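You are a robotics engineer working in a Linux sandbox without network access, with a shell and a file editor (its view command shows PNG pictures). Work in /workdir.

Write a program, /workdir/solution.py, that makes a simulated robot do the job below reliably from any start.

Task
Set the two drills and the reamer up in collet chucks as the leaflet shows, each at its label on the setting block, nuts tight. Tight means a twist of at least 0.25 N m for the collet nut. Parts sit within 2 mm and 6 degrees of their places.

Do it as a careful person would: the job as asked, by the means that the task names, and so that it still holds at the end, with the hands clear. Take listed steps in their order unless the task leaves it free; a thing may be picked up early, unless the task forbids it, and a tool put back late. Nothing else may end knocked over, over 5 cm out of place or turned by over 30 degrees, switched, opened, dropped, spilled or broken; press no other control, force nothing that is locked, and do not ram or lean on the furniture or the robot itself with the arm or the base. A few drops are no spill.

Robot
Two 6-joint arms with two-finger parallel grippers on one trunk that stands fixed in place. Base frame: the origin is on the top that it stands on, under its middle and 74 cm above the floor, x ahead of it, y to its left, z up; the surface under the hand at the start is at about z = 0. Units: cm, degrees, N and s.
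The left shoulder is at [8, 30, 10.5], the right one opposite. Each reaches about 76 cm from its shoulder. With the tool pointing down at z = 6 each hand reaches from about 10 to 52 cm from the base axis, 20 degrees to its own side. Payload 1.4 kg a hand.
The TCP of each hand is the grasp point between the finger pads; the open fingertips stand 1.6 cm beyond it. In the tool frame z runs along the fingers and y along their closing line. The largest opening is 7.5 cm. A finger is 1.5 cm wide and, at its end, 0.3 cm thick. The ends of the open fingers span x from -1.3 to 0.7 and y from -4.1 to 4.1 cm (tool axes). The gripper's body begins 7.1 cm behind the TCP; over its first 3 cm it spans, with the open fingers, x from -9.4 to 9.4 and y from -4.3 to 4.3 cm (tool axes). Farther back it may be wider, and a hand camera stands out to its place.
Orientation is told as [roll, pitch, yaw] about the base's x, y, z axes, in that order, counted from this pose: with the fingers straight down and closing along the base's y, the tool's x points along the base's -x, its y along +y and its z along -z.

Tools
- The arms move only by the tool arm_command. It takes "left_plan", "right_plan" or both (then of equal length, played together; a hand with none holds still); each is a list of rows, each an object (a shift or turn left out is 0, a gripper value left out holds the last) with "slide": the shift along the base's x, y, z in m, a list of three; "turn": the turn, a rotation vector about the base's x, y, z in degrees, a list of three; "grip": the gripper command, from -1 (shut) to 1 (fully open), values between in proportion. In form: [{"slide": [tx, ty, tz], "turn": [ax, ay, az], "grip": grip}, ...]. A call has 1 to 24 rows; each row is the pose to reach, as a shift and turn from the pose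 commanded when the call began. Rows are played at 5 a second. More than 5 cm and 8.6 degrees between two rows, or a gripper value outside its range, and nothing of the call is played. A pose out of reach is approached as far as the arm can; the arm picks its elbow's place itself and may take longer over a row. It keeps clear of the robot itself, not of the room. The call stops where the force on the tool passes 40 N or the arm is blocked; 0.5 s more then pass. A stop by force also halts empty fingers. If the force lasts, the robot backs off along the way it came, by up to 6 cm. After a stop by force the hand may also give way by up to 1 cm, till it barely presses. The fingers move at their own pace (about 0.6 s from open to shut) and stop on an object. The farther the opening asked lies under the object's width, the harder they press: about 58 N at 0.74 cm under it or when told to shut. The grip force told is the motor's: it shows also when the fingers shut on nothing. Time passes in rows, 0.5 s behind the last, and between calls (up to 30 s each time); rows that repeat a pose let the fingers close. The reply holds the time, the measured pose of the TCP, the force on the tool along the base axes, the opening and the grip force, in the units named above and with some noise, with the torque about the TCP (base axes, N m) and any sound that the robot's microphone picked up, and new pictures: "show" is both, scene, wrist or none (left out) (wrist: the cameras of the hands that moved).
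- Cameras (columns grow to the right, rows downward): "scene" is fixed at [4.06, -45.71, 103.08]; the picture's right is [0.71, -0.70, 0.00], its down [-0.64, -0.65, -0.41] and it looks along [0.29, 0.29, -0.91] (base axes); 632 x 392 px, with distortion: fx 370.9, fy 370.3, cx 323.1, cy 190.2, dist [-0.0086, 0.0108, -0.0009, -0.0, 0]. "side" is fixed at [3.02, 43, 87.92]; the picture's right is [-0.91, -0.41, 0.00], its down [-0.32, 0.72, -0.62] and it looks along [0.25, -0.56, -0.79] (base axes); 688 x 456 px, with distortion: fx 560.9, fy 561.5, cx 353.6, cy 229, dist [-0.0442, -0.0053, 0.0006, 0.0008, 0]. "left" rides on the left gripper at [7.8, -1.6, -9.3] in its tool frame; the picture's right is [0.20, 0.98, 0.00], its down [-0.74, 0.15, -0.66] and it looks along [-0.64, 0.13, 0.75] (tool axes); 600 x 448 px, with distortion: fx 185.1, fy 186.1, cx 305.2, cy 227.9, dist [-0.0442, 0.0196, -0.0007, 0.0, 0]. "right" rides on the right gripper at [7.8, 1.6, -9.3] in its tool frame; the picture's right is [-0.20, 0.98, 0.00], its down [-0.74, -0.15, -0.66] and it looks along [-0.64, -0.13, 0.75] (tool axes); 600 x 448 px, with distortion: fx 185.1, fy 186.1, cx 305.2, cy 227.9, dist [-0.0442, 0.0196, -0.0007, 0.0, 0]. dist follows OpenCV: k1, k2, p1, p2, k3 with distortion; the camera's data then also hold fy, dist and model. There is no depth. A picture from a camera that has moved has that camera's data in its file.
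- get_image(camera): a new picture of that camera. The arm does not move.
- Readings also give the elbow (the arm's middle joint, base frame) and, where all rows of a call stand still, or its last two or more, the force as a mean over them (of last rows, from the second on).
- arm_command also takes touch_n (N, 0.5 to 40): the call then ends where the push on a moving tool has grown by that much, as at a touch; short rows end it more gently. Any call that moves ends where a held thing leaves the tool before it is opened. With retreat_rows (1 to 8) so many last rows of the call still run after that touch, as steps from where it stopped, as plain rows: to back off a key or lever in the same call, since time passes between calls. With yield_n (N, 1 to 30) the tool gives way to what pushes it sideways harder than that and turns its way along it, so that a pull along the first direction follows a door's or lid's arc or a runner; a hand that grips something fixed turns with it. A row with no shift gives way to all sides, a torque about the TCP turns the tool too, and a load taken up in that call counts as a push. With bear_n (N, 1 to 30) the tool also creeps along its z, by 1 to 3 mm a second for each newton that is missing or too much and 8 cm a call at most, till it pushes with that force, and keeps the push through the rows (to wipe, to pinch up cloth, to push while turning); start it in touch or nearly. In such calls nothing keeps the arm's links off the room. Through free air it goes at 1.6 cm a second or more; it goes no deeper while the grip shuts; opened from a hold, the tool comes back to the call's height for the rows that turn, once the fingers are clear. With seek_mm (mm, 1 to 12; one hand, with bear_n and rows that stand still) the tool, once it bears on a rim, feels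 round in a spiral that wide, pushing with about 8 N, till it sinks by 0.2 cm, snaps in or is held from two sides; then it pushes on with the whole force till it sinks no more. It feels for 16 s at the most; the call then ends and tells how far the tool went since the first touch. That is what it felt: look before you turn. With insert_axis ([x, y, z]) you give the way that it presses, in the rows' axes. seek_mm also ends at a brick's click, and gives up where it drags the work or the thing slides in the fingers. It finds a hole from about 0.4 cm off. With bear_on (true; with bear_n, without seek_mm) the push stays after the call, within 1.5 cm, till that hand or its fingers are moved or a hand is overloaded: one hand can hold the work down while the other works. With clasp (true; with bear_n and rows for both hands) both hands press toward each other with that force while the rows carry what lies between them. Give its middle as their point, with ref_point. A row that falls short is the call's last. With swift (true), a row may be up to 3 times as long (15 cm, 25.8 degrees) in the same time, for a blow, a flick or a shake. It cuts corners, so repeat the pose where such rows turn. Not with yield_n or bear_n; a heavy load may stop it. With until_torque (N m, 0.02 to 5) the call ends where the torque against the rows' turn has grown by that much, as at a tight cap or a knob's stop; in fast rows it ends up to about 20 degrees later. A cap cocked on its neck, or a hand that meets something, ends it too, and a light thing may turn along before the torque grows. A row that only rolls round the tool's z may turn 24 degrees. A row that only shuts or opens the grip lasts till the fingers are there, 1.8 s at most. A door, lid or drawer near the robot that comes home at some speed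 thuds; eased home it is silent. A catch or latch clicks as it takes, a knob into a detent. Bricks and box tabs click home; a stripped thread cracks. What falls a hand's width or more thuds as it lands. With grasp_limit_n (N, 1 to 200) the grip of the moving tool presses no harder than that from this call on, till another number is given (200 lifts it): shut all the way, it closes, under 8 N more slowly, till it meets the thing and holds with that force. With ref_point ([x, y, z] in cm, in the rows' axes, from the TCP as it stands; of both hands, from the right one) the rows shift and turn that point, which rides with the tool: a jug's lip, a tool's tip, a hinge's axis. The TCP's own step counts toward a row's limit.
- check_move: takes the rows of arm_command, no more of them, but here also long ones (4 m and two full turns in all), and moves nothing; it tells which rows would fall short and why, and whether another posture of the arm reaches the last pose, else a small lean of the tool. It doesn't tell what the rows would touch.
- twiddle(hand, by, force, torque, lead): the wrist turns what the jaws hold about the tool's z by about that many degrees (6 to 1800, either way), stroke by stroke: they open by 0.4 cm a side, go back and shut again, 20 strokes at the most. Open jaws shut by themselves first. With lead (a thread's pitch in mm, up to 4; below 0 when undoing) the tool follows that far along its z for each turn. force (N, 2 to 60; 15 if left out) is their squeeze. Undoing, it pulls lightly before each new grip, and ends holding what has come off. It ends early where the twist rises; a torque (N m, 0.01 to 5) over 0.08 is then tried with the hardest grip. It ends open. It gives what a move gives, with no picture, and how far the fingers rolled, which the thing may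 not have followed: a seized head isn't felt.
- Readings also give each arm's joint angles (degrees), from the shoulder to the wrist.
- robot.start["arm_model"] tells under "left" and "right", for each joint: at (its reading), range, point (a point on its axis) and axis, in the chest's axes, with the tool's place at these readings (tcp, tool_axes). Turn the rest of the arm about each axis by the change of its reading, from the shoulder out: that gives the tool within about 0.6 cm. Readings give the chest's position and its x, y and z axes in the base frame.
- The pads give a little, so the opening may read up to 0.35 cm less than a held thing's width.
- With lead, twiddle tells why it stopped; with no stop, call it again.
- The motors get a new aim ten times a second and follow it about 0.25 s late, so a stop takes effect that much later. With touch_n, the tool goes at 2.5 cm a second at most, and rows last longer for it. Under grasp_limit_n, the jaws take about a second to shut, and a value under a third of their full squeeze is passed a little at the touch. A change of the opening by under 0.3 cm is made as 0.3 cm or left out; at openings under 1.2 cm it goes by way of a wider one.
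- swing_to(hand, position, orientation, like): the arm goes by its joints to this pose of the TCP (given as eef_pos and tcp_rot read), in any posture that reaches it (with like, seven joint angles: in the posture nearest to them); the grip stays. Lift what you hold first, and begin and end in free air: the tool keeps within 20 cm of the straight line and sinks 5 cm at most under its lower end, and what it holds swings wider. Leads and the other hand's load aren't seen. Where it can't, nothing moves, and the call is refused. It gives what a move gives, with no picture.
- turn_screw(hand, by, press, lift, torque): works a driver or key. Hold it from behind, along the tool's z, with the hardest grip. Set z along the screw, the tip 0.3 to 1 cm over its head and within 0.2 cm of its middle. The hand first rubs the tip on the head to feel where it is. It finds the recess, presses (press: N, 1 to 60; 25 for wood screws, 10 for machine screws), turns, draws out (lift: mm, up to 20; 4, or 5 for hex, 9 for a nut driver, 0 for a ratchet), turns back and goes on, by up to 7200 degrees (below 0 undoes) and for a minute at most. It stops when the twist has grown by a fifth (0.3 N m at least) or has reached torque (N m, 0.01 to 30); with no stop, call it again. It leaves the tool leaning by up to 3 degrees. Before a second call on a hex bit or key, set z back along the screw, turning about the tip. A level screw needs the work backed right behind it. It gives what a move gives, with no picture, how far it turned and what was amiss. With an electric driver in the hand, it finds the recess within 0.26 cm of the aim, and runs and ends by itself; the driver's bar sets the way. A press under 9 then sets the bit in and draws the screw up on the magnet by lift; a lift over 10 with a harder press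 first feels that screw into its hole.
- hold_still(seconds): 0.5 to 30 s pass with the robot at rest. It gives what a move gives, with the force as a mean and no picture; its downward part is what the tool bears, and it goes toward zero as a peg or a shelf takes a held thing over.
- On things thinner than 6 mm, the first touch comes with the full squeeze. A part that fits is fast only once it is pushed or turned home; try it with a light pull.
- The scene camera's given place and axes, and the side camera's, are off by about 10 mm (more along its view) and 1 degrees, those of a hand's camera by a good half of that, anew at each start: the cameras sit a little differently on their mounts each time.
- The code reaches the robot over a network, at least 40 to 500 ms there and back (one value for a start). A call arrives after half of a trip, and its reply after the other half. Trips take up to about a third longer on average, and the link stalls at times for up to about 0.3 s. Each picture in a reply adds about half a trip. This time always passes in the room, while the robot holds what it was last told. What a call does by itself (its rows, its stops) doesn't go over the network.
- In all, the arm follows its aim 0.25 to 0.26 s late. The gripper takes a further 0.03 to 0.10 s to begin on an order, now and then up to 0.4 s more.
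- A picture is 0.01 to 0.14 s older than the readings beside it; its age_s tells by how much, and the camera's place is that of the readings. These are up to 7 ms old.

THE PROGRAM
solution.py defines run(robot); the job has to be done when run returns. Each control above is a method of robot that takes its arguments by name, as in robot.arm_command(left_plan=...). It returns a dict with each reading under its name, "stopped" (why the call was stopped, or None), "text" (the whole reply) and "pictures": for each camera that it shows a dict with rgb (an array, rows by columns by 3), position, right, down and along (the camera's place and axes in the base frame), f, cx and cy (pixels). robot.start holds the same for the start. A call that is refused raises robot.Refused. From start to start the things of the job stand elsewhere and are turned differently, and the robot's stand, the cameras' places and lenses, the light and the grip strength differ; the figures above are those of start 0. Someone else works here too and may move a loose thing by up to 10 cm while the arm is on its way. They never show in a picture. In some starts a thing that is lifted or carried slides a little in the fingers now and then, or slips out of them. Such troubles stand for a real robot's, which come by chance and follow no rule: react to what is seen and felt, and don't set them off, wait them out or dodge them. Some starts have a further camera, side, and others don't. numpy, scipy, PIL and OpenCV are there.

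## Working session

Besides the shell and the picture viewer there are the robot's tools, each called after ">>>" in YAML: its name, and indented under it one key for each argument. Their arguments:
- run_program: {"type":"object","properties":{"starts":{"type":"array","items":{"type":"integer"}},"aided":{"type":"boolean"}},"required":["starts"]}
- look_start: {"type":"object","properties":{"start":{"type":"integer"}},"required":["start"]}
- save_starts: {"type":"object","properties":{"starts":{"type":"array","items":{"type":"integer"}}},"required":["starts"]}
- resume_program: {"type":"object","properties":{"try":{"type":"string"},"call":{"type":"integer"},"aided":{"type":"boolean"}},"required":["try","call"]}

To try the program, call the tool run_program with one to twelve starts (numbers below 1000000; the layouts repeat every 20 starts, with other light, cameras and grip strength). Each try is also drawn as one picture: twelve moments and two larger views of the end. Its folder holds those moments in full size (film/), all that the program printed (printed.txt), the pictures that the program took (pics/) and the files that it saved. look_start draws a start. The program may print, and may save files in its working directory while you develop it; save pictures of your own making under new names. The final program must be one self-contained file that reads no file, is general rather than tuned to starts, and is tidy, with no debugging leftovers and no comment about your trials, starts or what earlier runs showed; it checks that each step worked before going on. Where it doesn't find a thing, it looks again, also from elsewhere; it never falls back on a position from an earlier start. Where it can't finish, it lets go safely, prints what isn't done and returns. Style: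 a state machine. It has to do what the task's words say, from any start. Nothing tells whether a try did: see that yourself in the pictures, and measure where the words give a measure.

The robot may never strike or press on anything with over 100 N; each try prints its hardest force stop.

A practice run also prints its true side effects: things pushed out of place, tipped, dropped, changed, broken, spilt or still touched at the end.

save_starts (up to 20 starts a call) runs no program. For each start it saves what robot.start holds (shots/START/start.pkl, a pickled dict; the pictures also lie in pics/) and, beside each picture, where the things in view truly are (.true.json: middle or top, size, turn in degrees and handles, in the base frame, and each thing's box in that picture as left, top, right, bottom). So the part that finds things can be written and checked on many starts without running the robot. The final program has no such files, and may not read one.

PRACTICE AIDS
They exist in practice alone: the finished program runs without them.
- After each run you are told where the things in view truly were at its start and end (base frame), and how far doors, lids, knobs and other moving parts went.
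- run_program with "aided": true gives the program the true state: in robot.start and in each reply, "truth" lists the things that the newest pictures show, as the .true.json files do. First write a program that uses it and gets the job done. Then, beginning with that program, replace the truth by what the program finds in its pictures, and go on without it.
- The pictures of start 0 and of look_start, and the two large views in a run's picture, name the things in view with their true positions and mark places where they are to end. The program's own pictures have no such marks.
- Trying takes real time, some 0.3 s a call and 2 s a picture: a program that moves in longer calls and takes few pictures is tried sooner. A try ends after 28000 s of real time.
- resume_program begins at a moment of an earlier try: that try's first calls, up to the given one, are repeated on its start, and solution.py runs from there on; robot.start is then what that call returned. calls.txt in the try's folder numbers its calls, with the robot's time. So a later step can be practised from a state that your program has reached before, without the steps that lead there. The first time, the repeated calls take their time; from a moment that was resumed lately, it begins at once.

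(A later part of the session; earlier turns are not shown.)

```bash
cd /workdir && cat src/10_geometry.py src/20_shapes.py
```

```text
import itertools
from contextlib import contextmanager, suppress
from dataclasses import dataclass, replace
from enum import Enum
from functools import cache, partial

import cv2
import numpy as np
from scipy.optimize import linear_sum_assignment
from scipy.spatial import ConvexHull, cKDTree

# ---------------------------------------------------------------- geometry (cm)

X, Y, Z = np.eye(3)
DEG = np.pi / 180
DOWN = np.diag([-1.0, 1.0, -1.0])


def vec(*values):
    return np.array(values, float)


def norm(v):
    return float(np.linalg.norm(v))


def unit(v):
    return v / max(norm(v), 1e-12)


def cross(a, b):
    return vec(a[1] * b[2] - a[2] * b[1], a[2] * b[0] - a[0] * b[2], a[0] * b[1] - a[1] * b[0])


def skew(v):
    return np.array([[0, -v[2], v[1]], [v[2], 0, -v[0]], [-v[1], v[0], 0]])


def rotation(vector):
    return cv2.Rodrigues(np.array(vector, float))[0]


def rotation_vector(R):
    sine = vec(R[2, 1] - R[1, 2], R[0, 2] - R[2, 0], R[1, 0] - R[0, 1]) / 2
    cosine = (np.trace(R) - 1) / 2
    if cosine < -0.99:
        return cv2.Rodrigues(np.array(R))[0].ravel()
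    return unit(sine) * np.arctan2(norm(sine), cosine)


def about(axis, degrees):
    return rotation(axis * degrees * DEG)


def turning(a, b):
    """The least rotation that takes direction a to direction b."""
    normal = cross(a, b)
    return rotation(unit(normal) * np.arctan2(norm(normal), a @ b))


def angle(a, b):
    return np.arctan2(norm(cross(a, b)), a @ b) / DEG


def bearing(v):
    return np.arctan2(v[1], v[0]) / DEG


def wrap(degrees, period=360):
    return (degrees + period / 2) % period - period / 2


def apart(places, place):
    return np.linalg.norm((places - place)[..., :2], axis=-1)


def off_line(points, a, b):
    """The least distance from some points to the stretch from a to b."""
    shares = np.clip((points - a) @ (b - a) / ((b - a) @ (b - a)), 0, 1)
    return np.linalg.norm(points - a - np.outer(shares, b - a), axis=1).min()


class Pose:
    """A rigid placement: rotation R and position p."""
    __slots__ = ('p', 'R')

    def __init__(self, p=(0, 0, 0), R=None):
        self.p = np.array(p, float)
        self.R = np.eye(3) if R is None else R

    def __matmul__(self, other):
        if isinstance(other, Pose):
            return Pose(self.p + self.R @ other.p, self.R @ other.R)
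        return np.asarray(other, float) @ self.R.T + self.p

    @property
    def inverse(self):
        return Pose(-self.p @ self.R, self.R.T)

    @property
    def axis(self):
        return self.R[:, 2]

    def local(self, points):
        return (points - self.p) @ self.R

    def shifted(self, shift):
        return Pose(self.p + shift, self.R)

    def turned(self, R, centre):
        return Pose(centre + R @ (self.p - centre), R @ self.R)

    def nudged(self, twist):
        """Moved by a small shift and turn, both given in its own axes."""
        return Pose(self.p + self.R @ twist[:3], self.R @ rotation(twist[3:]))

    def toward(self, other, share):
        turn = rotation_vector(other.R @ self.R.T)
        return Pose(self.p + (other.p - self.p) * share, rotation(turn * share) @ self.R)

    def gap(self, other):
        """Distance and angle to another pose."""
        return norm(other.p - self.p), norm(rotation_vector(other.R @ self.R.T)) / DEG

    def twists(self):
        """Matrix taking a twist in its own axes to a twist about the origin."""
        matrix = np.zeros((6, 6))
        matrix[:3, :3] = matrix[3:, 3:] = self.R
        matrix[:3, 3:] = skew(self.p) @ self.R
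        return matrix


class Solid:
    """The convex hull of some corners."""

    def __init__(self, corners):
        self.corners = np.array(corners, float)
        self.planes = np.unique(ConvexHull(self.corners).equations.round(4), axis=0)

    @classmethod
    def box(cls, xs, ys, zs):
        return cls(list(itertools.product(xs, ys, zs)))

    @classmethod
    def cone(cls, r0, z0, r1, z1, sides=16):
        turns = np.arange(sides) * 2 * np.pi / sides
        return cls([(r * np.cos(a), r * np.sin(a), z) for r, z in ((r0, z0), (r1, z1)) for a in turns])

    def distance(self, points):
        return (points @ self.planes[:, :3].T + self.planes[:, 3]).max(-1)

    def entry(self, eye, points, grow):
        """At what share of the way from the eye to each point the solid begins; 1 where it is missed."""
        near = self.planes[:, :3] @ eye + self.planes[:, 3] - grow
        far = points @ self.planes[:, :3].T + self.planes[:, 3] - grow
        share = near / np.where(near == far, 1e-9, near - far)
        enter = np.where((near > 0) & (far <= 0), share, 0).max(1)
        leave = np.where((near <= 0) & (far > 0), share, 1).min(1)
        return np.where(~((near > 0) & (far > 0)).any(1) & (enter < leave), enter, 1)

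    def hides(self, eye, points, grow):
        return self.entry(eye, points, grow) < 1

    def tops(self, points):
        """Its height over each of some points on the bench; zero beside it or where it hangs high."""
        level, slope = points @ self.planes[:, :3].T + self.planes[:, 3], self.planes[:, 2]
        heights = -level / np.where(np.abs(slope) < 1e-3, 1e-3, slope)
        top, bottom = heights[:, slope > -1e-3].min(1), heights[:, slope <= -1e-3].max(1)
        return np.where((top > bottom) & (bottom < 10), top, 0)

    def cloud(self, spacing):
        """Points spread over its surface."""
        points = [self.corners]
        for a, b, c in self.corners[ConvexHull(self.corners).simplices]:
            n = int(max(norm(b - a), norm(c - a), norm(c - b)) / spacing * 2) + 1
            points.append([a + (b - a) * i / n + (c - a) * j / n
                           for i in range(n + 1) for j in range(n + 1 - i)])
        points = np.vstack(points)
        return points[np.unique(np.round(points / spacing), axis=0, return_index=True)[1]]


# ---------------------------------------------------------------- the arms' build

SIDES = {'left': 1.0, 'right': -1.0}
UPPER_ARM, FOREARM, WRIST_DROP = 26.4, vec(24.5, 0, 6.0), 7.4
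WRIST_TO_TCP = vec(4.4, 0, 16.63)
JOINT_MIN = vec(-148, -88, 2, -88, 2, -118)
JOINT_MAX = vec(173, 118, 175, 88, 178, 118)


def foot(side):
    return vec(6, 30 * side, 0)


def chain(side, q):
    """The tool's pose at these joint angles, and each joint's place and axis."""
    R = about(Z, -side * q[0])
    shoulder = foot(side) + R @ vec(2, 0, 10.5)
    hinge = R[:, 1]
    R = R @ about(Y, q[1])
    elbow = shoulder + R[:, 2] * UPPER_ARM
    R = R @ about(Y, q[2] - 90)
    knuckle = elbow + R @ FOREARM
    R = R @ about(Y, q[3] - 90)
    wrist, lean = knuckle - R[:, 2] * WRIST_DROP, side * R[:, 0]
    R = R @ about(X, side * (q[4] - 90)) @ about(Z, side * q[5]) @ DOWN
    places = np.array([foot(side), shoulder, elbow, knuckle, wrist, wrist])
    axes = np.array([-side * Z, hinge, hinge, hinge, lean, -side * R[:, 2]])
    return Pose(wrist + R @ WRIST_TO_TCP, R), places, axes


def joints_for(side, tool):
    """The joint angles for a tool pose, or None beyond the arm's length."""
    wrist = tool.p - tool.R @ WRIST_TO_TCP - foot(side)
    swing = bearing(wrist)
    M = about(Z, -swing) @ tool.R @ DOWN
    pitch = np.arctan2(M[0, 2], M[2, 2])
    out = np.hypot(wrist[0], wrist[1]) - 2 + WRIST_DROP * np.sin(pitch)
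    up = wrist[2] - 10.5 + WRIST_DROP * np.cos(pitch)
    fore = norm(FOREARM)
    cosine = (out * out + up * up - UPPER_ARM ** 2 - fore ** 2) / (2 * UPPER_ARM * fore)
    if abs(cosine) > 1:
        return None
    bend = np.arccos(cosine)
    shoulder = np.arctan2(out, up) - np.arctan2(fore * np.sin(bend), UPPER_ARM + fore * cosine)
    elbow = bend + np.arctan2(FOREARM[2], FOREARM[0])
    lean = -np.arcsin(np.clip(M[1, 2], -1, 1))
    roll = np.arctan2(M[1, 0], M[1, 1])
    return vec(-side * swing * DEG, shoulder, elbow, pitch + np.pi - shoulder - elbow,
               np.pi / 2 + side * lean, side * roll) / DEG


def slack(q):
    """Degrees left before a joint's stop, a stretched elbow or a folded wrist."""
    if q is None:
        return -180.0
    return min((q - JOINT_MIN).min(), (JOINT_MAX - q).min(), (q[2] - 25) / 2, 72 - abs(q[4] - 90))


# ---------------------------------------------------------------- what things look like
# An outline is a list of rows: a point, the direction of the edge there (the inside lies
# to its left), and how the colour changes outward (zeros: in any way).
# A skin is a list of rows: a point, the way it faces, and the tint expected there.

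ANY = (0, 0, 0)
BRIGHTENS = (0.58, 0.58, 0.58)
DARKENS = (-0.58, -0.58, -0.58)
CLEAR, SOLID, SHINY, LIGHT, DARK, RED, BLUE, YELLOW = range(8)
FADES = {RED: (-0.5, 0.6, 0.6), BLUE: (0.8, 0.5, -0.3), YELLOW: (-0.45, -0.1, 0.89)}


def line(a, b, count, change=ANY, trim=0.08):
    a, b = np.array(a, float), np.array(b, float)
    shares = np.linspace(trim, 1 - trim, count)[:, None]
    return np.hstack([a + (b - a) * shares, np.tile(np.r_[unit(b - a), change], (count, 1))])


def ring(radius, z, count, change=ANY, centre=(0, 0), span=(0, 360)):
    a = (span[0] + (span[1] - span[0]) * (np.arange(count) + 0.5) / count) * DEG
    return np.c_[centre[0] + radius * np.cos(a), centre[1] + radius * np.sin(a), z + 0 * a,
                 -np.sin(a), np.cos(a), 0 * a, np.tile(change, (count, 1))]


def polygon(corners, spacing, change=ANY, trim=0.08):
    corners = np.array(corners, float)
    return np.vstack([line(a, b, int(norm(b - a) / spacing) + 2, change, trim)
                      for a, b in zip(corners, np.roll(corners, -1, 0))])


def rectangle(xs, ys, z, spacing, change=ANY, trim=0.08):
    corners = [(xs[0], ys[0], z), (xs[1], ys[0], z), (xs[1], ys[1], z), (xs[0], ys[1], z)]
    return polygon(corners, spacing, change, trim)


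def flanks(eye, r0, z0, r1, z1, count, change=ANY):
    """The two sides of a cone's silhouette."""
    cosine = (r0 + (r1 - r0) / (z1 - z0) * (eye[2] - z0)) / max(np.hypot(eye[0], eye[1]), 1e-6)
    if abs(cosine) > 0.95:
        return np.zeros((0, 9))
    sides = []
    for sign in (1, -1):
        a = np.arctan2(eye[1], eye[0]) + sign * np.arccos(cosine)
        ends = [(r * np.cos(a), r * np.sin(a), z) for r, z in ((r0, z0), (r1, z1))]
        sides.append(line(*ends[::sign], count, change, 0.12))
    return np.vstack(sides)


def face(rows, tint, facing=Z):
    """Skin at the points of an outline, all facing one way."""
    return np.c_[rows[:, :3], np.tile(np.r_[facing, tint], (len(rows), 1))]


def wall(rows, tint, rise=0):
    """Skin at the points of a level outline, facing outward and so many degrees upward."""
    facing = np.cross(rows[:, 3:6], Z) * np.cos(rise * DEG) + Z * np.sin(rise * DEG)
    return np.c_[rows[:, :3], facing, np.full(len(rows), tint)]


def sphere(count):
    z, a = np.linspace(-1, 1, count), np.arange(count) * 2.39996
    return np.c_[np.sqrt(1 - z * z) * np.cos(a), np.sqrt(1 - z * z) * np.sin(a), z]


SIGHT_LINES = sphere(160)


class Shape:
    """Solids, skin, fixed edges, round flanks, rims and patterned places; z is the axis, the origin at the foot."""

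    def __init__(self, solids, skin, edges, cones=(), rims=(), marks=(), round=False):
        self.solids, self.cones, self.marks, self.round = solids, cones, marks, round
        self.skin, self.edges = np.vstack(skin), np.vstack(edges)
        self.rims = np.vstack(rims) if rims else np.zeros((0, 9))
        self.corners = np.vstack([solid.corners for solid in solids])
        self.centre = (self.corners.min(0) + self.corners.max(0)) / 2
        self.reach = np.linalg.norm(self.corners - self.centre, axis=1).max()
        self.height = self.corners[:, 2].max()
        self.cloud = np.vstack([solid.cloud(np.interp(self.reach, (20, 25, 130), (0.6, 1.5, 2.5))) for solid in solids])
        self.shown = np.array([self.showing(way) for way in SIGHT_LINES], np.float32)

    def showing(self, way):
        """How much each point of the skin counts when seen from one direction."""
        points, halo = self.skin[:, :3], self.skin[:, 6] == CLEAR
        ends = points - way * 50 * halo[:, None] + way * 0.45 * ~halo[:, None]
        covered = np.any([np.where(halo, solid.hides(way * 900, ends, 0.15), solid.hides(way * 900, ends, -0.1))
                          for solid in self.solids], 0)
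        return ~covered * np.where(halo, 1, np.maximum(self.skin[:, 3:6] @ way, 0))

    def outline(self, eye):
        """Rims count only where they are silhouette: the side faces one way, the end the other."""
        outward = np.cross(self.rims[:, 3:6], Z)
        sight = eye - self.rims[:, :3]
        end_seen = sight[:, 2] * (self.rims[:, 2] - self.height / 2) > 0
        rims = self.rims[((outward * sight).sum(1) > 0) != end_seen].copy()
        rims[eye[2] < rims[:, 2], 3:6] *= -1
        return np.vstack([self.edges, rims] + [flanks(eye, *cone) for cone in self.cones])


SOCKET_PITCH, BLOCK_TOP = 8.5, 4.8
COLOURS = (RED, BLUE, YELLOW)
SHANK, CHUCK_LENGTH, COLLET_LENGTH, TOOL_LENGTH, NUT_HEIGHT = 4.0, 9.0, 3.5, 10.5, 2.5


class BlockShape(Shape):
    RAILS, RAIL_TOP = ((-2.92, -2.22), (2.22, 2.92)), 5.6

    def __init__(self):
        xs, ys, z = (-13, 13), (-4.95, 3.35), BLOCK_TOP
        solids = [Solid.box(xs, ys, (0, z)), Solid.box((-16.2, 16.2), (-2.6, 1.6), (0, 1.2))]
        solids += [Solid.box((-12.8, 12.8), rail, (z, self.RAIL_TOP)) for rail in self.RAILS]
        skin = [face(line((-12, y, self.RAIL_TOP), (12, y, self.RAIL_TOP), 5), DARK) for y in (-2.55, 2.55)]
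        skin += [face(line((-12, 0, z), (12, 0, z), 6, trim=0), LIGHT), wall(rectangle((-14, 14), (-6, 4.4), z, 5), CLEAR, 45)]
        edges = [rectangle(xs, ys, z, 1.0)]
        for k, colour in enumerate(COLOURS):
            x, y = (k - 1) * SOCKET_PITCH - 3.02, -3.94
            skin.append(face(ring(0.3, z, 8, centre=(x, y)), colour))
            edges.append(ring(1.02, z, 14, centre=((k - 1) * SOCKET_PITCH, 0)))
            edges.append(rectangle((x - 0.75, x + 0.75), (y - 0.82, y + 0.82), z, 0.6, FADES[colour], 0.2))
        bolts = [Solid.box((x - 1, x + 1), (-1.5, 0.5), (1.1, 1.2)) for x in (-14.6, 14.6)]
        super().__init__(solids, skin, edges, marks=[*solids[2:], *bolts, Solid.box(xs, (-4.95, -2.9), (z - 0.1, z))])

    def outline(self, eye):
        rails = []
        for front, back in self.RAILS:
            low = BLOCK_TOP if eye[1] < front else self.RAIL_TOP
            high = BLOCK_TOP if eye[1] > back else self.RAIL_TOP
            rails += [line((-12.8, front, low), (12.8, front, low), 22, BRIGHTENS, 0.03),
                      line((12.8, back, high), (-12.8, back, high), 22, BRIGHTENS, 0.03)]
        return np.vstack([self.edges] + rails)


class ChuckShape(Shape):
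    FLANGE_TOP = 5.5

    def __init__(self):
        half = np.arcsin(2.1 / 2.5) / DEG
        x, top = 2.5 * np.cos(half * DEG), self.FLANGE_TOP
        arcs = ((-half, half), (180 - half, 180 + half))
        self.flange = np.array([about(Z, a) @ X * 2.5 for arc in arcs for a in np.linspace(*arc, 7)])
        solids = [Solid.cone(0.9, 0, 0.9, SHANK), Solid([*self.flange + Z * SHANK, *self.flange + Z * top]),
                  Solid.cone(1.6, top, 1.56, CHUCK_LENGTH)]
        skin = [wall(ring(1.5, 6.6, 10), SOLID), wall(ring(1.5, 8.3, 14), LIGHT), wall(ring(2.05, 4.8, 20), DARK),
                face(ring(1.95, 5.4, 14), DARK), face(ring(1.7, SHANK, 10), DARK, -Z), face(ring(1.35, 9, 8), SOLID),
                wall(ring(0.7, 0.7, 8), SHINY), wall(ring(0.7, 2.2, 8), SHINY)]
        skin += [wall(ring(*where, 10), CLEAR, rise) for *where, rise in
                 ((1.6, 2.4, 0), (1.0, -0.6, -60), (3.0, 3.9, 0), (3.0, 5.7, 0), (2.2, 7.7, 0), (1.8, 9.6, 45))]
        rims = [ring(2.5, z, 11, BRIGHTENS, span=arc) for z in (SHANK, top) for arc in arcs] + [ring(0.87, 0, 14)]
        rims += [line((s * x, s * 2.1, z), (-s * x, s * 2.1, z), 5, BRIGHTENS) for z in (SHANK, top) for s in (1, -1)]
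        edges = [ring(1.53, CHUCK_LENGTH, 22), ring(1.24, CHUCK_LENGTH, 22, BRIGHTENS), ring(1.58, top, 16)]
        super().__init__(solids, skin, edges, [(1.6, top, 1.58, CHUCK_LENGTH, 8), (0.9, 0, 0.9, SHANK, 6)], rims)

    def outline(self, eye):
        """The flange's sides lie at the corners that stand out farthest."""
        sights, sides = self.flange - eye * (1, 1, 0), []
        aside = np.cross(eye, sights)[:, 2] / np.linalg.norm(sights, axis=1)
        for corner, sign in ((aside.argmax(), 1), (aside.argmin(), -1)) if np.hypot(*eye[:2]) > 4 else ():
            ends = self.flange[corner] + np.outer((SHANK, self.FLANGE_TOP), Z)
            sides.append(line(*ends[::sign], 5, BRIGHTENS, 0.15))
        return np.vstack([super().outline(eye), *sides])


def collet_shape(bore, colour):
    solids = [Solid.cone(0.87, 0, 1.23, 2.5),
              Solid([*Solid.cone(1.23, 2.5, 1.26, 3.2).corners, *Solid.cone(1.26, 3.2, 1.12, COLLET_LENGTH).corners])]
    skin = [wall(ring((bore + 1.25) / 2, 3.45, 16), colour, 70), wall(ring(1.22, 2.85, 8), colour),
            wall(ring(0.85, 1.2, 10), SHINY), face(ring((bore + 0.95) / 2, 0, 12), LIGHT, -Z),
            wall(ring(1.6, 1.5, 10), CLEAR), wall(ring(1.6, 3.8, 12), CLEAR, 45)]
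    fades = np.array(FADES[colour])
    edges = [ring(bore + 0.17, COLLET_LENGTH, 14, -fades), ring(1.12, COLLET_LENGTH, 22, fades),
             ring(1.26, 3.2, 22, -fades), ring(1.23, 2.48, 22, fades),
             ring(0.87, 0, 18), ring(bore + 0.02, 0, 12, DARKENS)]
    return Shape(solids, skin, edges, [(0.87, 0, 1.21, 2.4, 4)], round=True)


def tool_shape(radius, tint):
    skin = [wall(ring(radius / 2, z, 6), tint) for z in np.arange(0.5, TOOL_LENGTH)]
    skin += [wall(ring(radius + 0.6, z, 8), CLEAR) for z in (1, 3, 5, 7, 9)]
    skin += [wall(ring(0.2, z, 3), CLEAR, rise) for z, rise in ((-0.6, -90), (TOOL_LENGTH + 0.6, 90))]
    return Shape([Solid.cone(radius, 0, radius, TOOL_LENGTH - 0.2, 8)], skin, [np.zeros((0, 9))],
                 [(radius, 0, radius, 5.5, 12), (radius, 5.5, radius, 10, 8)],
                 [ring(radius, 0, 12), ring(radius * 0.9, TOOL_LENGTH - 0.2, 12)], round=True)


def nut_shape():
    skin = [face(ring(1.5, 2.4, 14), DARK), face(ring(0.9, 2.4, 6), DARK), wall(ring(1.9, 1.2, 14), DARK),
            wall(ring(2.5, 2.7, 14), CLEAR, 45), wall(ring(2.5, -0.2, 14), CLEAR, -45), wall(ring(2.6, 1.2, 14), CLEAR)]
    skin.append(face(ring(1.8, 0, 14), DARK, -Z))
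    edges = [ring(0.84, NUT_HEIGHT, 14), ring(1.6, 0, 26, DARKENS)]
    body = Solid([*Solid.cone(2.03, 0, 2.03, 2.35).corners, *Solid.cone(2.03, 2.35, 1.85, NUT_HEIGHT).corners[16:]])
    return Shape([body], skin, edges,
                 [(2.02, 0, 2.02, 2.35, 5, BRIGHTENS)], [ring(2.02, 0, 30, BRIGHTENS), ring(2.02, 2.35, 30)], round=True)


def box_halo(xs, ys, top):
    xs, ys = np.add(xs, (-0.8, 0.8)), np.add(ys, (-0.8, 0.8))
    return np.vstack([wall(rectangle(xs, ys, top + 0.5, 3), CLEAR, 45), wall(rectangle(xs, ys, -0.3, 3), CLEAR, -45)])


CHUCK_HOLES = [vec(x, 0, 0.6) for x in (-7.74, 0, 7.74)]
COLLET_HOLES = [vec(x, -3, 0.45) for x in (-6.2, 0, 6.2)]
TOOL_HOLES = [vec(x, 3, 0.4) for x in (-6.2, 0, 6.2)]


def chuck_stand_shape():
    xs, ys, top = (-11, 11), (-3.5, 3.5), 4.6
    skin = [face(rectangle((-10.2, 10.2), (-2.7, 2.7), top, 2), LIGHT), box_halo(xs, ys, top),
            wall(rectangle(xs, ys, 1, 4), SOLID)]
    edges = [rectangle(xs, ys, top, 1.0), rectangle(xs, ys, 0, 1.5)]
    edges += [ring(1.06, top, 12, BRIGHTENS, hole) for hole in CHUCK_HOLES]
    return Shape([Solid.box(xs, ys, (0, top))], skin, edges)


def tool_stand_shape():
    xs, high, low = (-9.5, 9.5), 3.4, 1.53
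    skin = [face(rectangle((-8.7, 8.7), (0.8, 4.7), high, 2.5), LIGHT), face(rectangle((-8.7, 8.7), (-4.8, -1.2), low, 2.5), LIGHT),
            box_halo(xs, (-5.5, 5.5), 2.5)]
    edges = [rectangle(xs, (0, 5.5), high, 1.2), rectangle(xs, (-5.5, 0), low, 1.2)]
    edges += [ring(1.08, low, 12, BRIGHTENS, hole) for hole in COLLET_HOLES]
    return Shape([Solid.box(xs, (0, 5.5), (0, high)), Solid.box(xs, (-5.5, 5.5), (0, low))], skin, edges)


def leaflet_shape():
    sheet = np.array([(-21, -9.65, 0), (21, -9.65, 0), (21, 3.6, 26.5), (-21, 3.6, 26.5)])
    inner = sheet.mean(0) + (sheet - sheet.mean(0)) * 0.92
    skin = [face(polygon(inner, 4), LIGHT, unit(vec(0, -2, 1))), wall(line((-21, -11, 0), (21, -11, 0), 14), CLEAR, -45)]
    skin += [wall(line((x, -9 if x > 0 else -5, 1), (x, -5 if x > 0 else -9, 1), 4), CLEAR) for x in (-22.3, 22.3)]
    corners = np.array([*sheet, (-21, 9.65, 0), (21, 9.65, 0)])
    return Shape([Solid(corners)], skin, [polygon(sheet, 1.5)], marks=[Solid(corners * 1.07)])


def robot_stand_shape():
    solids = [Solid.cone(5, 0, 4.6, 12), Solid([*Solid.cone(3.5, 10, 3.5, 11).corners, *Solid.cone(3.5, 69, 3.5, 70).corners - 20 * X])]
    for side in SIDES.values():
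        solids += [Solid(Solid.box((-4, 4), (-10.2, 10.2), (0, 1)).corners + foot(side)),
                   Solid(Solid.cone(4.6, 0, 4.6, 8).corners + foot(side))]
    return obstacle(solids)


def obstacle(solids):
    return Shape(solids, [np.zeros((0, 7))], [np.zeros((0, 9))])


ROBOT_STAND, WALL = robot_stand_shape(), obstacle([Solid.box((-130, 130), (0, 0.5), (0, 50))])
BLOCK, CHUCK, NUT = BlockShape(), ChuckShape(), nut_shape()
CHUCK_STAND, TOOL_STAND, LEAFLET = chuck_stand_shape(), tool_stand_shape(), leaflet_shape()
TOOL_RADII = (0.6, 0.4, 0.5)
COLLETS = [collet_shape(radius, colour) for radius, colour in zip(TOOL_RADII, COLOURS)]
TOOLS = [tool_shape(radius, tint) for radius, tint in zip(TOOL_RADII, (YELLOW, DARK, LIGHT))]


@dataclass(frozen=True)
class Hold:
    """How the pads take a part."""
    height: float      # where on its axis
    depth: float       # how far beyond the TCP that is
    width: float       # the opening there
    roll: float = 0.0  # a right angle for closing along the axis
    play: float = 2.1  # how much wider the fingers come

    @property
    def opening(self):
        return self.width + self.play

    def fits(self, width):
        return abs(width - self.width) < 0.2 + 0.08 * self.width

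    def grasp(self, azimuth, pitch):
        """The tool's pose in the part's frame, leaning from its axis toward the azimuth."""
        R = about(Z, azimuth) @ about(Y, -pitch) @ about(Z, self.roll) @ DOWN
        return Pose(Z * self.height - R[:, 2] * self.depth, R)


@dataclass(eq=False)
class Kind:
    """A kind of part: how it is held, and how it sits in a chuck."""
    name: str
    shape: Shape
    holds: tuple       # the first is the one for setting it in
    seat: float        # the height of its foot above the chuck's foot
    entry: float       # how far above its seat it meets what it goes into
    least: float       # the likeness from which a picture from afar is taken to show it
    sure: float        # the rating from which close pictures are


NUT_HOLD = Hold(1.5, 0.8, 4.05)
CHUCK_HOLDS = Hold(7.6, 0.35, 3.18), Hold(4.75, 0.2, 4.6), Hold(2.2, 0.3, 1.75)
COLLET_HOLDS = Hold(3.1, 0.8, 2.45), Hold(2.3, 0.8, 2.42), Hold(COLLET_LENGTH / 2, 0.8, COLLET_LENGTH, 90)
CHUCK_KIND = Kind('chuck', CHUCK, CHUCK_HOLDS, 0.0, SHANK, 0.5, 0.76)
NUT_KIND = Kind('nut', NUT, (NUT_HOLD, Hold(NUT_HEIGHT / 2, 1.5, NUT_HEIGHT, 90)), 8.56, 7.6, 0.55, 0.72)
COLLET_KINDS = [Kind(size + ' collet', shape, COLLET_HOLDS, 6.65, 2.35, 0.38, 0.54)
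                for size, shape in zip(('large', 'small', 'medium'), COLLETS)]
TOOL_KINDS = [Kind(name, shape, tuple(Hold(height, 0.0, 2 * radius - 0.12) for height in (6.8, 4.0, 9.3, 1.2)),
                   5.65, 4.5, 0.3, 0.92)
              for name, shape, radius in zip(('spot drill', 'twist drill', 'reamer'), TOOLS, TOOL_RADII)]
STEPS = ([CHUCK_KIND] * 3, COLLET_KINDS, TOOL_KINDS, [NUT_KIND] * 3)


class HandShape:
    """The gripper in the tool frame; the left one mirrors the right."""
    # Finger (-1 or 1), the ends of a silhouette edge, points on it, least opening that shows it.
    EDGES = ((-1, (0.77, -2.0, -4.64), (0.77, -0.68, -1.47), 10, 0),
             (-1, (0.75, -0.54, -0.72), (0.76, -0.21, 1.08), 5, 0),
             (-1, (0.63, -2.29, -6.51), (0.65, -2.27, -5.1), 5, 0),
             (-1, (-1.15, -0.01, 0.71), (-4.85, -0.23, -3.4), 10, 3),
             (-1, (0.61, -0.07, 1.42), (0.5, -0.05, 1.48), 2, 3),
             (1, (0.74, 0.19, 1.08), (0.73, 0.52, -0.73), 5, 0),
             (1, (0.75, 0.67, -1.48), (0.77, 2.39, -5.66), 12, 0),
             (1, (-6.05, 0.22, -4.68), (-1.1, -0.1, 0.71), 10, 6),
             (1, (0.6, -0.05, 1.42), (0.7, 0.1, 1.35), 2, 3),
             (1, (0.0, 2.29, -6.27), (-3.0, 2.32, -6.25), 6, 6))
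    TIP = Solid([(0.75, 0, 1.55), (0.75, 0.2, 1.55), (-0.4, 0, 1.55), (-0.4, 0.2, 1.55),
                 (0.75, 0, -1.1), (0.75, 0.6, -1.1), (-2.8, 0, -1.1), (-2.8, 0.6, -1.1)])
    ROOT = Solid([(0.75, 0, -1.1), (0.75, 0.6, -1.1), (-2.8, 0, -1.1), (-2.8, 0.6, -1.1),
                  (0.75, 2.4, -5.3), (-6.6, 2.4, -5.3), (-6.6, 0, -5.3),
                  (0.75, 0, -7.2), (0.75, 2.4, -7.2), (-8, 0, -7.2), (-8, 2.4, -7.2)])
    BODY = (Solid.box((-9.5, 0.8), (-4.4, 4.4), (-10.2, -6.3)), Solid.box((-7.5, -1.3), (-3.1, 3.1), (-20, -10)))

    BALLS = np.array([(0, 0, -2), (-4, 0, -7), (6, 0, -9.3)])

    def __init__(self, side):
        self.mirror = vec(1, -side, 1)
        self.camera = Solid([*Solid.box((5.9, 9.8), (-0.3, 3.5), (-11.6, -7.5)).corners * self.mirror,
                             *Solid.box((0, 1), (-1, 1), (-13, -9)).corners])
        self.width = 7.5
        self.solids = ()

    def outline(self, eye):
        rows = []
        for finger, a, b, count, least in self.EDGES:
            if self.width >= least:
                ends = (np.array([b, a]) + finger * self.width / 2 * Y) * self.mirror
                rows.append(line(*ends[::int(self.mirror[1])], count, BRIGHTENS, 0))
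        return np.vstack(rows)

    def extremes(self, width):
        """The corners of the fingertips, and those of all the rest."""
        tips, roots = (np.vstack([(solid.corners + width / 2 * Y) * (1, sign, 1) for sign in (1, -1)])
                       for solid in (self.TIP, self.ROOT))
        return tips, np.vstack([roots, self.camera.corners, *(solid.corners for solid in self.BODY)])

    def gaps(self, points, width):
        """How far points given in the tool frame are from the gripper."""
        folded = np.c_[points[:, 0], np.abs(points[:, 1]) - width / 2, points[:, 2]]
        return np.min([solid.distance(folded) for solid in (self.TIP, self.ROOT)] +
                      [solid.distance(points) for solid in (*self.BODY, self.camera)], 0)

    def hides(self, eye, points, grow):
        hidden = np.any([solid.hides(eye, points, grow) for solid in self.BODY], 0)
        for finger in (1, -1):
            flip, shift = vec(1, finger, 1), self.width / 2 * Y
            for solid in (self.TIP, self.ROOT):
                hidden |= solid.hides(eye * flip - shift, points * flip - shift, grow)
        return hidden
```

```bash
cd /workdir && cat dev/build.sh dev/job.py dev/brief.sh dev/sum.sh dev/replay.py dev/rp.py dev/strip.py dev/sub.py; W=170 dev/brief.sh 027_start175 | tail -90
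```

```text
#!/bin/bash
# build.sh job.py ['python line' ...] -> solution.py with recorder ; build.sh final -> clean
cd /workdir
if [ "$1" = final ]; then cat src/*.py > solution.py; else cat src/*.py dev/rec.py dev/$1 > solution.py; shift; for l in "$@"; do echo "$l" >> solution.py; done; fi
python3 -m py_compile solution.py
RESUME=None; LIMIT=None
def _wrap(cls,name,after):
    f=getattr(cls,name)
    def g(self,*a,**k):
        out=f(self,*a,**k); after(self,out,*a,**k); return out
    setattr(cls,name,g)
def _fit(f): return 'sup %.2f len %d off %.1f'%(f.support,f.length,norm(f.offset)) if f else 'NOFIT'
_wrap(Cell,'track',lambda s,o,view,thing,*a,**k: note('  track',view.camera.name[0],desc(thing),_fit(o)))
def _load(s,o,*a,**k): note('  load',np.round(s.move.seat.misfit(s.move.part),2),o if o is not None else '','F',s.move.arm.force,'w',s.move.arm.width)
for _n in ('line_up','depth'): _wrap(Job,_n,_load)
_wrap(Job,'seek',lambda s,o,mm: note('!seek',mm,o))
_wrap(Job,'back_out',lambda s,o: note('!back',desc(s.move.part)))
_wrap(Job,'watch',lambda s,o: note('  watch',s.watcher and s.watcher.camera.pose.p-s.move.seat.place))
_wrap(Job,'tighten',lambda s,o: note('  turned',[(round(p.turned),p.tight) for p in s.chart.parts[9:]]))
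_wrap(Scout,'compare',lambda s,o,v: note('  hints',s.hints))
_wrap(Scout,'accept',lambda s,o,part,*a: note('  accept',desc(part),part.right_way))
_wrap(Chart,'resemblance',lambda s,o,view,part: note('  resemblance',part.name,o))
_wrap(Scout,'examine',lambda s,o,place,views: note('  examine',place,len(views),o[0],*((o[1].name,o[2]@o[1].shape.centre,'tilt %.0f'%angle(o[2].axis,Z)) if o[1] else ())))
_wrap(Job,'peer_at',lambda s,o,point,d,views: note('  peer',point,'from',views and views[-1].eye))
_wrap(Planner,'destination',lambda s,o,m,g: o and o.seat is not m.seat and note('!other seat',o.seat.station,bool(o.seat.carrier)))
def _moved(s,o,*a,**k):
    if k.get('touch_n') or k.get('until_torque') and o['stopped'] or k.get('bear_n'): st(s,'  play')
_wrap(Arm,'play',_moved)
_wrap(Arm,'grip',lambda s,o,*a,**k: st(s,'  grip'))
_print=print
def print(*a,**k):
    if 'file' not in k: note('!!',*a)
    _print(*a,**k)
def main(r):
    if r.start['time']>1:
        job=restore(r,*RESUME); job.robot=job.cell.robot=r; job.cell.take(r.start)
    else: job=Job(r)
    while job.state:
        checkpoint(job); s=job.state; t=time.process_time()
        note('==',s.name,'t=%.0f'%last()['time'],'cpu=%.0f'%t)
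        job.step()
        if s.name in('SURVEY','SEARCH') and job.state is not State.SEARCH:
            for th in job.cell.things[1:]: note('   ',desc(th))
        if s is State.CHOOSE and job.state is State.APPROACH:
            m=job.move; note('   plan',m.arm.name,desc(m.part),'->',m.seat.station,'pitch %.0f'%np.degrees(np.arctan2(-m.grasp.R[2,0],-m.grasp.R[2,2])),'tilt %.0f'%angle(m.taking().axis,-Z))
        save_log()
        if LIMIT and LIMIT(job): break
    import resource; note('END t=%.0f cpu=%.0f rss=%d'%(last()['time'],time.process_time(),resource.getrusage(0).ru_maxrss/1000))
DROP=0; SEED=0; _J=[None]; _rng=[None]; _dropped=[]
_play=Arm.play
def _dropping(s,postures,opening=None,*a,**k):
    job=_J[0]
    if DROP and s.held and job.state is State.CARRY and len(postures)>4 and _dropped.count(s.held)<1 and _rng[0].random()<DROP:
        n=int(_rng[0].integers(1,len(postures))); held,s.held=s.held,None; _dropped.append(held)
        _play(s,postures[:n]); note('!drop',held.name,held.centre,n,len(postures))
        _play(s,postures[n:]+postures[-1:]*2,s.width+1.5,1.0); s.held=held
        return _play(s,postures[-1:]*3,0,*a,**k)
    return _play(s,postures,opening,*a,**k)
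Arm.play=_dropping
_step=Job.step
def _stepping(s):
    if _J[0] is None: _rng[0]=np.random.default_rng(SEED+int(abs(last()['right_contact_force'][0]*1000+last()['left_eef_pos'][0]*100)))
    _J[0]=s; _step(s)
Job.step=_stepping
#!/bin/bash
# brief.sh RUN [from to] : compact notes
awk -v a=${2:-0} -v b=${3:-99999} '{n=substr($1,2,length($1)-2)+0} n>=a&&n<=b' /workdir/runs/$1/notes.txt | grep -v '^\[[0-9]*\]     [a-z]' | sed -e 's/  */ /g' -e 's/true-est/T/' -e 's/\[ /[/g' -e 's/ \]/]/g' -e 's/stopped in row/row/' -e 's/ cpu=[0-9]*$//' | cut -c1-${W:-150}
#!/bin/bash
# sum.sh RUNNO : irregular events
for d in /workdir/runs/$1*; do echo == $(basename $d); grep '!!\|!seek\|!back\|!other\|!drop\|END\|Error'"${X:+\\|$X}" $d/notes.txt | sed -e 's/  */ /g' -e 's/true-est/T/' -e 's/\[ /[/g' -e 's/ \]/]/g' -e 's/has slipped out of the fingers/SLIP/'| cut -c1-${W:-110}; done
# offline replay of a logged run from a checkpoint
exec(open('/workdir/dev/lib.py').read())
os.makedirs('/tmp/rp',exist_ok=True); os.chdir('/tmp/rp')
exec(open('/workdir/dev/rec.py').read())
_out=sys.stdout
class Stop(Exception): pass
class Replay:
    class Refused(Exception): pass
    def __init__(s,run,call): s.L=load(run); s.i=call; s.start=s.L[call][2]; s.until=10**9
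    def __getattr__(s,name):
        def call(**kw):
            s.i+=1
            if s.i>s.until or s.i>=len(s.L): raise Stop()
            n,k,o=s.L[s.i]
            if n!=name: raise Stop('diverged at %d: %s vs %s'%(s.i,name,n))
            return o
        return call
def at(run,call):
    LOG.clear(); rp=Replay(run,call); r=Rec(rp)
    job=restore(r,run,call); job.robot=job.cell.robot=r; job.cell.take(r.start); return job,rp
def cks(run): return sorted(int(os.path.basename(f)[:-4]) for f in glob.glob('/workdir/runs/%s/ck/*.pkl'%run))
def seen(run,call):
    """job at the last checkpoint before the call, with the arms and picture of that call (no measurements)"""
    job,rp=at(run,max(c for c in cks(run) if c<call))
    for i in range(rp.i+1,call+1):
        if 'time' in rp.L[i][2] or rp.L[i][2].get('pictures'): job.cell.take(dict(rp.L[i][2],pictures=rp.L[i][2].get('pictures') if i==call else None)); LOG.append(rp.L[i])
    return job
def out(ims,cols): sheet(ims,cols,'/workdir/v/o.png')
# rp.py RUN call steps : replay some steps with notes
exec(open('/workdir/dev/replay.py').read())
exec(open('/workdir/dev/job.py').read())
def again(run,call,steps):
    job,rp=at(run,call); BASE[0]=call
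    try:
        for i in range(steps): note('==',job.state.name); job.step()
    except Stop as e: print('stop',e)
    return job
if __name__=='__main__':
    for a in sys.argv[1:]:
        r,c,n=a.split(':'); print(r); again(r,int(c),int(n))
# strip.py RUN:call:steps ... : replay and overlay the final belief on each wrist picture
exec(open('/workdir/dev/replay.py').read())
exec(open('/workdir/dev/job.py').read())
if not os.environ.get('V'): _out=open('/dev/null','w')
IMS=[]; JOB=[None]; K=int(os.environ.get('K',300))
def snap():
    job=JOB[0]
    if not job or not job.move: return
    m=job.move; v=job.cell.views.get(m.arm.name)
    if v is None or getattr(v,'_done',0): return
    v._done=1; im=v.image; v.image=(np.clip(im,0,400)/255)**0.7*210
    things=[m.part]+job.chart.stack(m.seat.station)
    try: IMS.append(label(overlay(job.cell,v,things if not os.environ.get('RAW') else things,k=K,crop=m.part,pad=int(os.environ.get('PAD',25))),'%s %d'%(JOB[1][-3:],callno())))
    except Exception as e: print(e)
    v.image=im
_g=Rec.__getattr__
def _gg(s,name):
    f=_g(s,name)
    def c(**k):
        snap(); return f(**k)
    return c
Rec.__getattr__=_gg
for a in sys.argv[1:]:
    r,c,n=a.split(':'); JOB[:]=[None]; job,rp=at(r,int(c)); JOB[:]=[job,r]; BASE[0]=int(c)
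    try:
        for i in range(int(n)): note('==',job.state.name); job.step()
    except Stop as e: print('stop',e)
    snap()
out(IMS[:int(os.environ.get('N',24))],int(os.environ.get('C',5)))
def sub(p,*pairs):
    p='/workdir/src/'+p if not p.startswith('/') else p
    s=open(p).read()
    for a,b in pairs:
        assert a in s,(p,a)
        s=s.replace(a,b)
    open(p,'w').write(s)
def between(p,a,b,new):
    p='/workdir/src/'+p if not p.startswith('/') else p
    s=open(p).read(); i=s.index(a); j=s.index(b,i+1) if b else len(s)
    open(p,'w').write(s[:i]+new+s[j:])
[158] hints [array([27.2, -69.8, 1.])]
[158] == SEARCH t=533
[158] == INSPECT t=533
[160] peer [12.95 -30.95 1.85] from [16.16 -5.23 16.26]
[161] peer [12.95 -30.95 1.85] from [28.17 -1.61 23.34]
[161] examine [12.95 -30.95 1.85] 2 0.29 medium collet [12.95 -30.95 1.75] tilt 0
[161] accept medium collet [12.96 -30.91 1.76] yaw 0.0 tilt 0.0 T [-0.26 -0.19 0.04] yaw 118.0 tilt 0 0.0
[161] == SEARCH t=545
[161] == CHOOSE t=545
[161] == PUSH t=545
[165] track r medium collet [13.05 -30.69 1.76] yaw 0.0 tilt 0.0 T [-0.35 -0.41 0.04] yaw 118.0 tilt 0 sup 0.45 len 337 off 1.2
[165] resemblance medium collet 0.67
[166] play p [13.39 -28.42 2.55] w 0.0 F [1.01 0.36 -0.06] T [0.01 0.01 -0.01]
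[167] play p [13.68 -28.12 2.47] w 0.0 F [-0.65 -0.28 -0.12] T [0. -0.03 0.02]
[168] stopped: row 5 (right hand): the force on the tool changed by as much as was asked; the 
[168] play p [14.02 -29.06 2.45] w 0.0 F [-0.2 2.8 1.6] T [0.03 0.02 -0.01]
[168] !! push: the medium collet had to be pushed to where it can be taken
[168] == RECOVER t=588
[171] grip p [13.94 -29.08 2.56] w 1.2 F [-1.46 3.11 2.32] T [-0.03 -0.01 0.]
[175] hints [array([27.2, -69.8, 1.]), array([19.4, -69.2, 1.])]
[175] == SEARCH t=601
[175] == INSPECT t=601
[177] peer [12.95 -30.8 1.85] from [24.87 -7.87 16.28]
[178] peer [12.95 -30.8 1.85] from [5.8 1.28 23.3]
[178] examine [12.95 -30.8 1.85] 2 0.23 medium collet [12.95 -31.1 1.75] tilt 0
[178] accept medium collet [13. -31. 1.75] yaw 0.0 tilt 0.0 T [-0.3 -0.2 0.05] yaw 118.0 tilt 0 0.0
[178] == SEARCH t=613
[178] == CHOOSE t=613
[178] == PUSH t=613
[182] track r medium collet [13.01 -30.83 1.76] yaw -0.0 tilt 0.1 T [-0.31 -0.37 0.04] yaw 118.0 tilt 0 sup 0.49 len 334 off 1.2
[182] resemblance medium collet 0.66
[183] play p [14.05 -28.4 2.61] w 0.0 F [1.17 -0.07 -0.17] T [0. 0.02 -0.01]
[184] stopped: row 4 (right hand): the force on the tool changed by as much as was asked; the 
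[184] play p [14.29 -28.96 2.35] w 0.0 F [-0.4 -0.1 0.4] T [-0.01 -0.04 0.06]
[184] !! push: the medium collet had to be pushed to where it can be taken
[184] == RECOVER t=651
[187] grip p [14.21 -28.9 2.47] w 1.2 F [-1.48 3.07 0.46] T [0.01 -0.02 -0.01]
[191] hints [array([27.2, -69.8, 1.])]
[191] == SEARCH t=665
[191] == INSPECT t=665
[193] peer [12.95 -30.95 1.85] from [17.31 1.78 23.4]
[194] peer [12.95 -30.95 1.85] from [17.99 6. 13.82]
[194] examine [12.95 -30.95 1.85] 2 0.25 medium collet [12.95 -31.25 1.75] tilt 0
[194] accept medium collet [12.99 -31.11 1.75] yaw 0.0 tilt 0.0 T [-0.29 0.01 0.05] yaw 115.0 tilt 0 0.0
[194] == SEARCH t=675
[194] == CHOOSE t=675
[194] == PUSH t=675
[198] track r medium collet [13.03 -30.79 1.76] yaw 0.0 tilt 0.0 T [-0.33 -0.31 0.04] yaw 115.0 tilt 0 sup 0.45 len 333 off 1.3
[198] resemblance medium collet 0.66
[199] play p [13.85 -28.35 2.52] w 0.0 F [0.39 -0.38 0.28] T [-0.01 0.02 0.01]
[200] stopped: row 4 (right hand): the force on the tool changed by as much as was asked; the 
[200] play p [14.18 -28.99 2.34] w 0.0 F [0.4 1.5 0.3] T [0. -0.01 -0.01]
[200] !! push: the medium collet had to be pushed to where it can be taken
[200] == RECOVER t=712
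[203] grip p [14.12 -28.97 2.36] w 1.2 F [-1.11 4.37 0.99] T [-0.02 -0.03 0.02]
[207] hints [array([27.2, -69.8, 1.])]
[207] == SEARCH t=726
[207] == INSPECT t=726
[209] peer [12.95 -30.95 1.85] from [28.09 -1.5 23.1]
[210] peer [12.95 -30.95 1.85] from [6.01 1.13 23.26]
[210] examine [12.95 -30.95 1.85] 2 0.24 medium collet [12.95 -30.95 1.75] tilt 0
[210] accept medium collet [13.02 -30.93 1.76] yaw -0.0 tilt 0.0 T [-0.32 -0.17 0.04] yaw 113.0 tilt 0 0.0
[210] == SEARCH t=736
[210] == CHOOSE t=736
[210] == PUSH t=736
[214] track r medium collet [13.06 -30.73 1.76] yaw 0.0 tilt 0.0 T [-0.36 -0.37 0.04] yaw 113.0 tilt 0 sup 0.47 len 336 off 1.1
[214] resemblance medium collet 0.67
[215] play p [13.75 -28.33 2.65] w 0.0 F [0.14 -0.16 0.16] T [-0.04 0.03 0.03]
[216] stopped: row 5 (right hand): the force on the tool changed by as much as was asked; the 
[216] play p [13.92 -29.23 2.68] w 0.0 F [-1.8 0.5 2.] T [0.01 0.02 0.]
[216] !! push: the medium collet had to be pushed to where it can be taken
[216] == RECOVER t=777
[219] grip p [13.91 -29.24 2.69] w 1.2 F [-1.09 1.89 2.43] T [-0.01 0.01 -0.01]
[223] hints [array([27.2, -69.8, 1.]), array([19.4, -69.2, 1.])]
[223] == SEARCH t=790
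[223] == INSPECT t=790
[225] peer [13.1 -31.25 1.85] from [16.45 -5.74 16.26]
[226] peer [13.1 -31.25 1.85] from [30.39 2.09 13.94]
[226] examine [13.1 -31.25 1.85] 2 0.29 medium collet [13.1 -31.55 1.75] tilt 0
[226] accept medium collet [13. -31.41 1.75] yaw -0.0 tilt 0.0 T [-0.3 -0.09 0.05] yaw 110.0 tilt 0 0.0
[226] == SEARCH t=802
[226] == CHOOSE t=802
[226] == PUSH t=802
[230] track r medium collet [13.06 -31.19 1.75] yaw -0.0 tilt 0.0 T [-0.36 -0.31 0.05] yaw 110.0 tilt 0 sup 0.43 len 334 off 1.0
[230] resemblance medium collet 0.67
[231] play p [13.89 -28.76 2.68] w 0.0 F [0.59 0.02 0.07] T [0.03 0.01 0.03]
[232] stopped: row 4 (right hand): the force on the tool changed by as much as was asked; the 
[232] play p [14.03 -29.15 2.55] w 0.0 F [-2.3 2. 1.7] T [0. 0.02 -0.05]
[232] !! push: the medium collet had to be pushed to where it can be taken
[232] END t=841 cpu=263 rss=388
```

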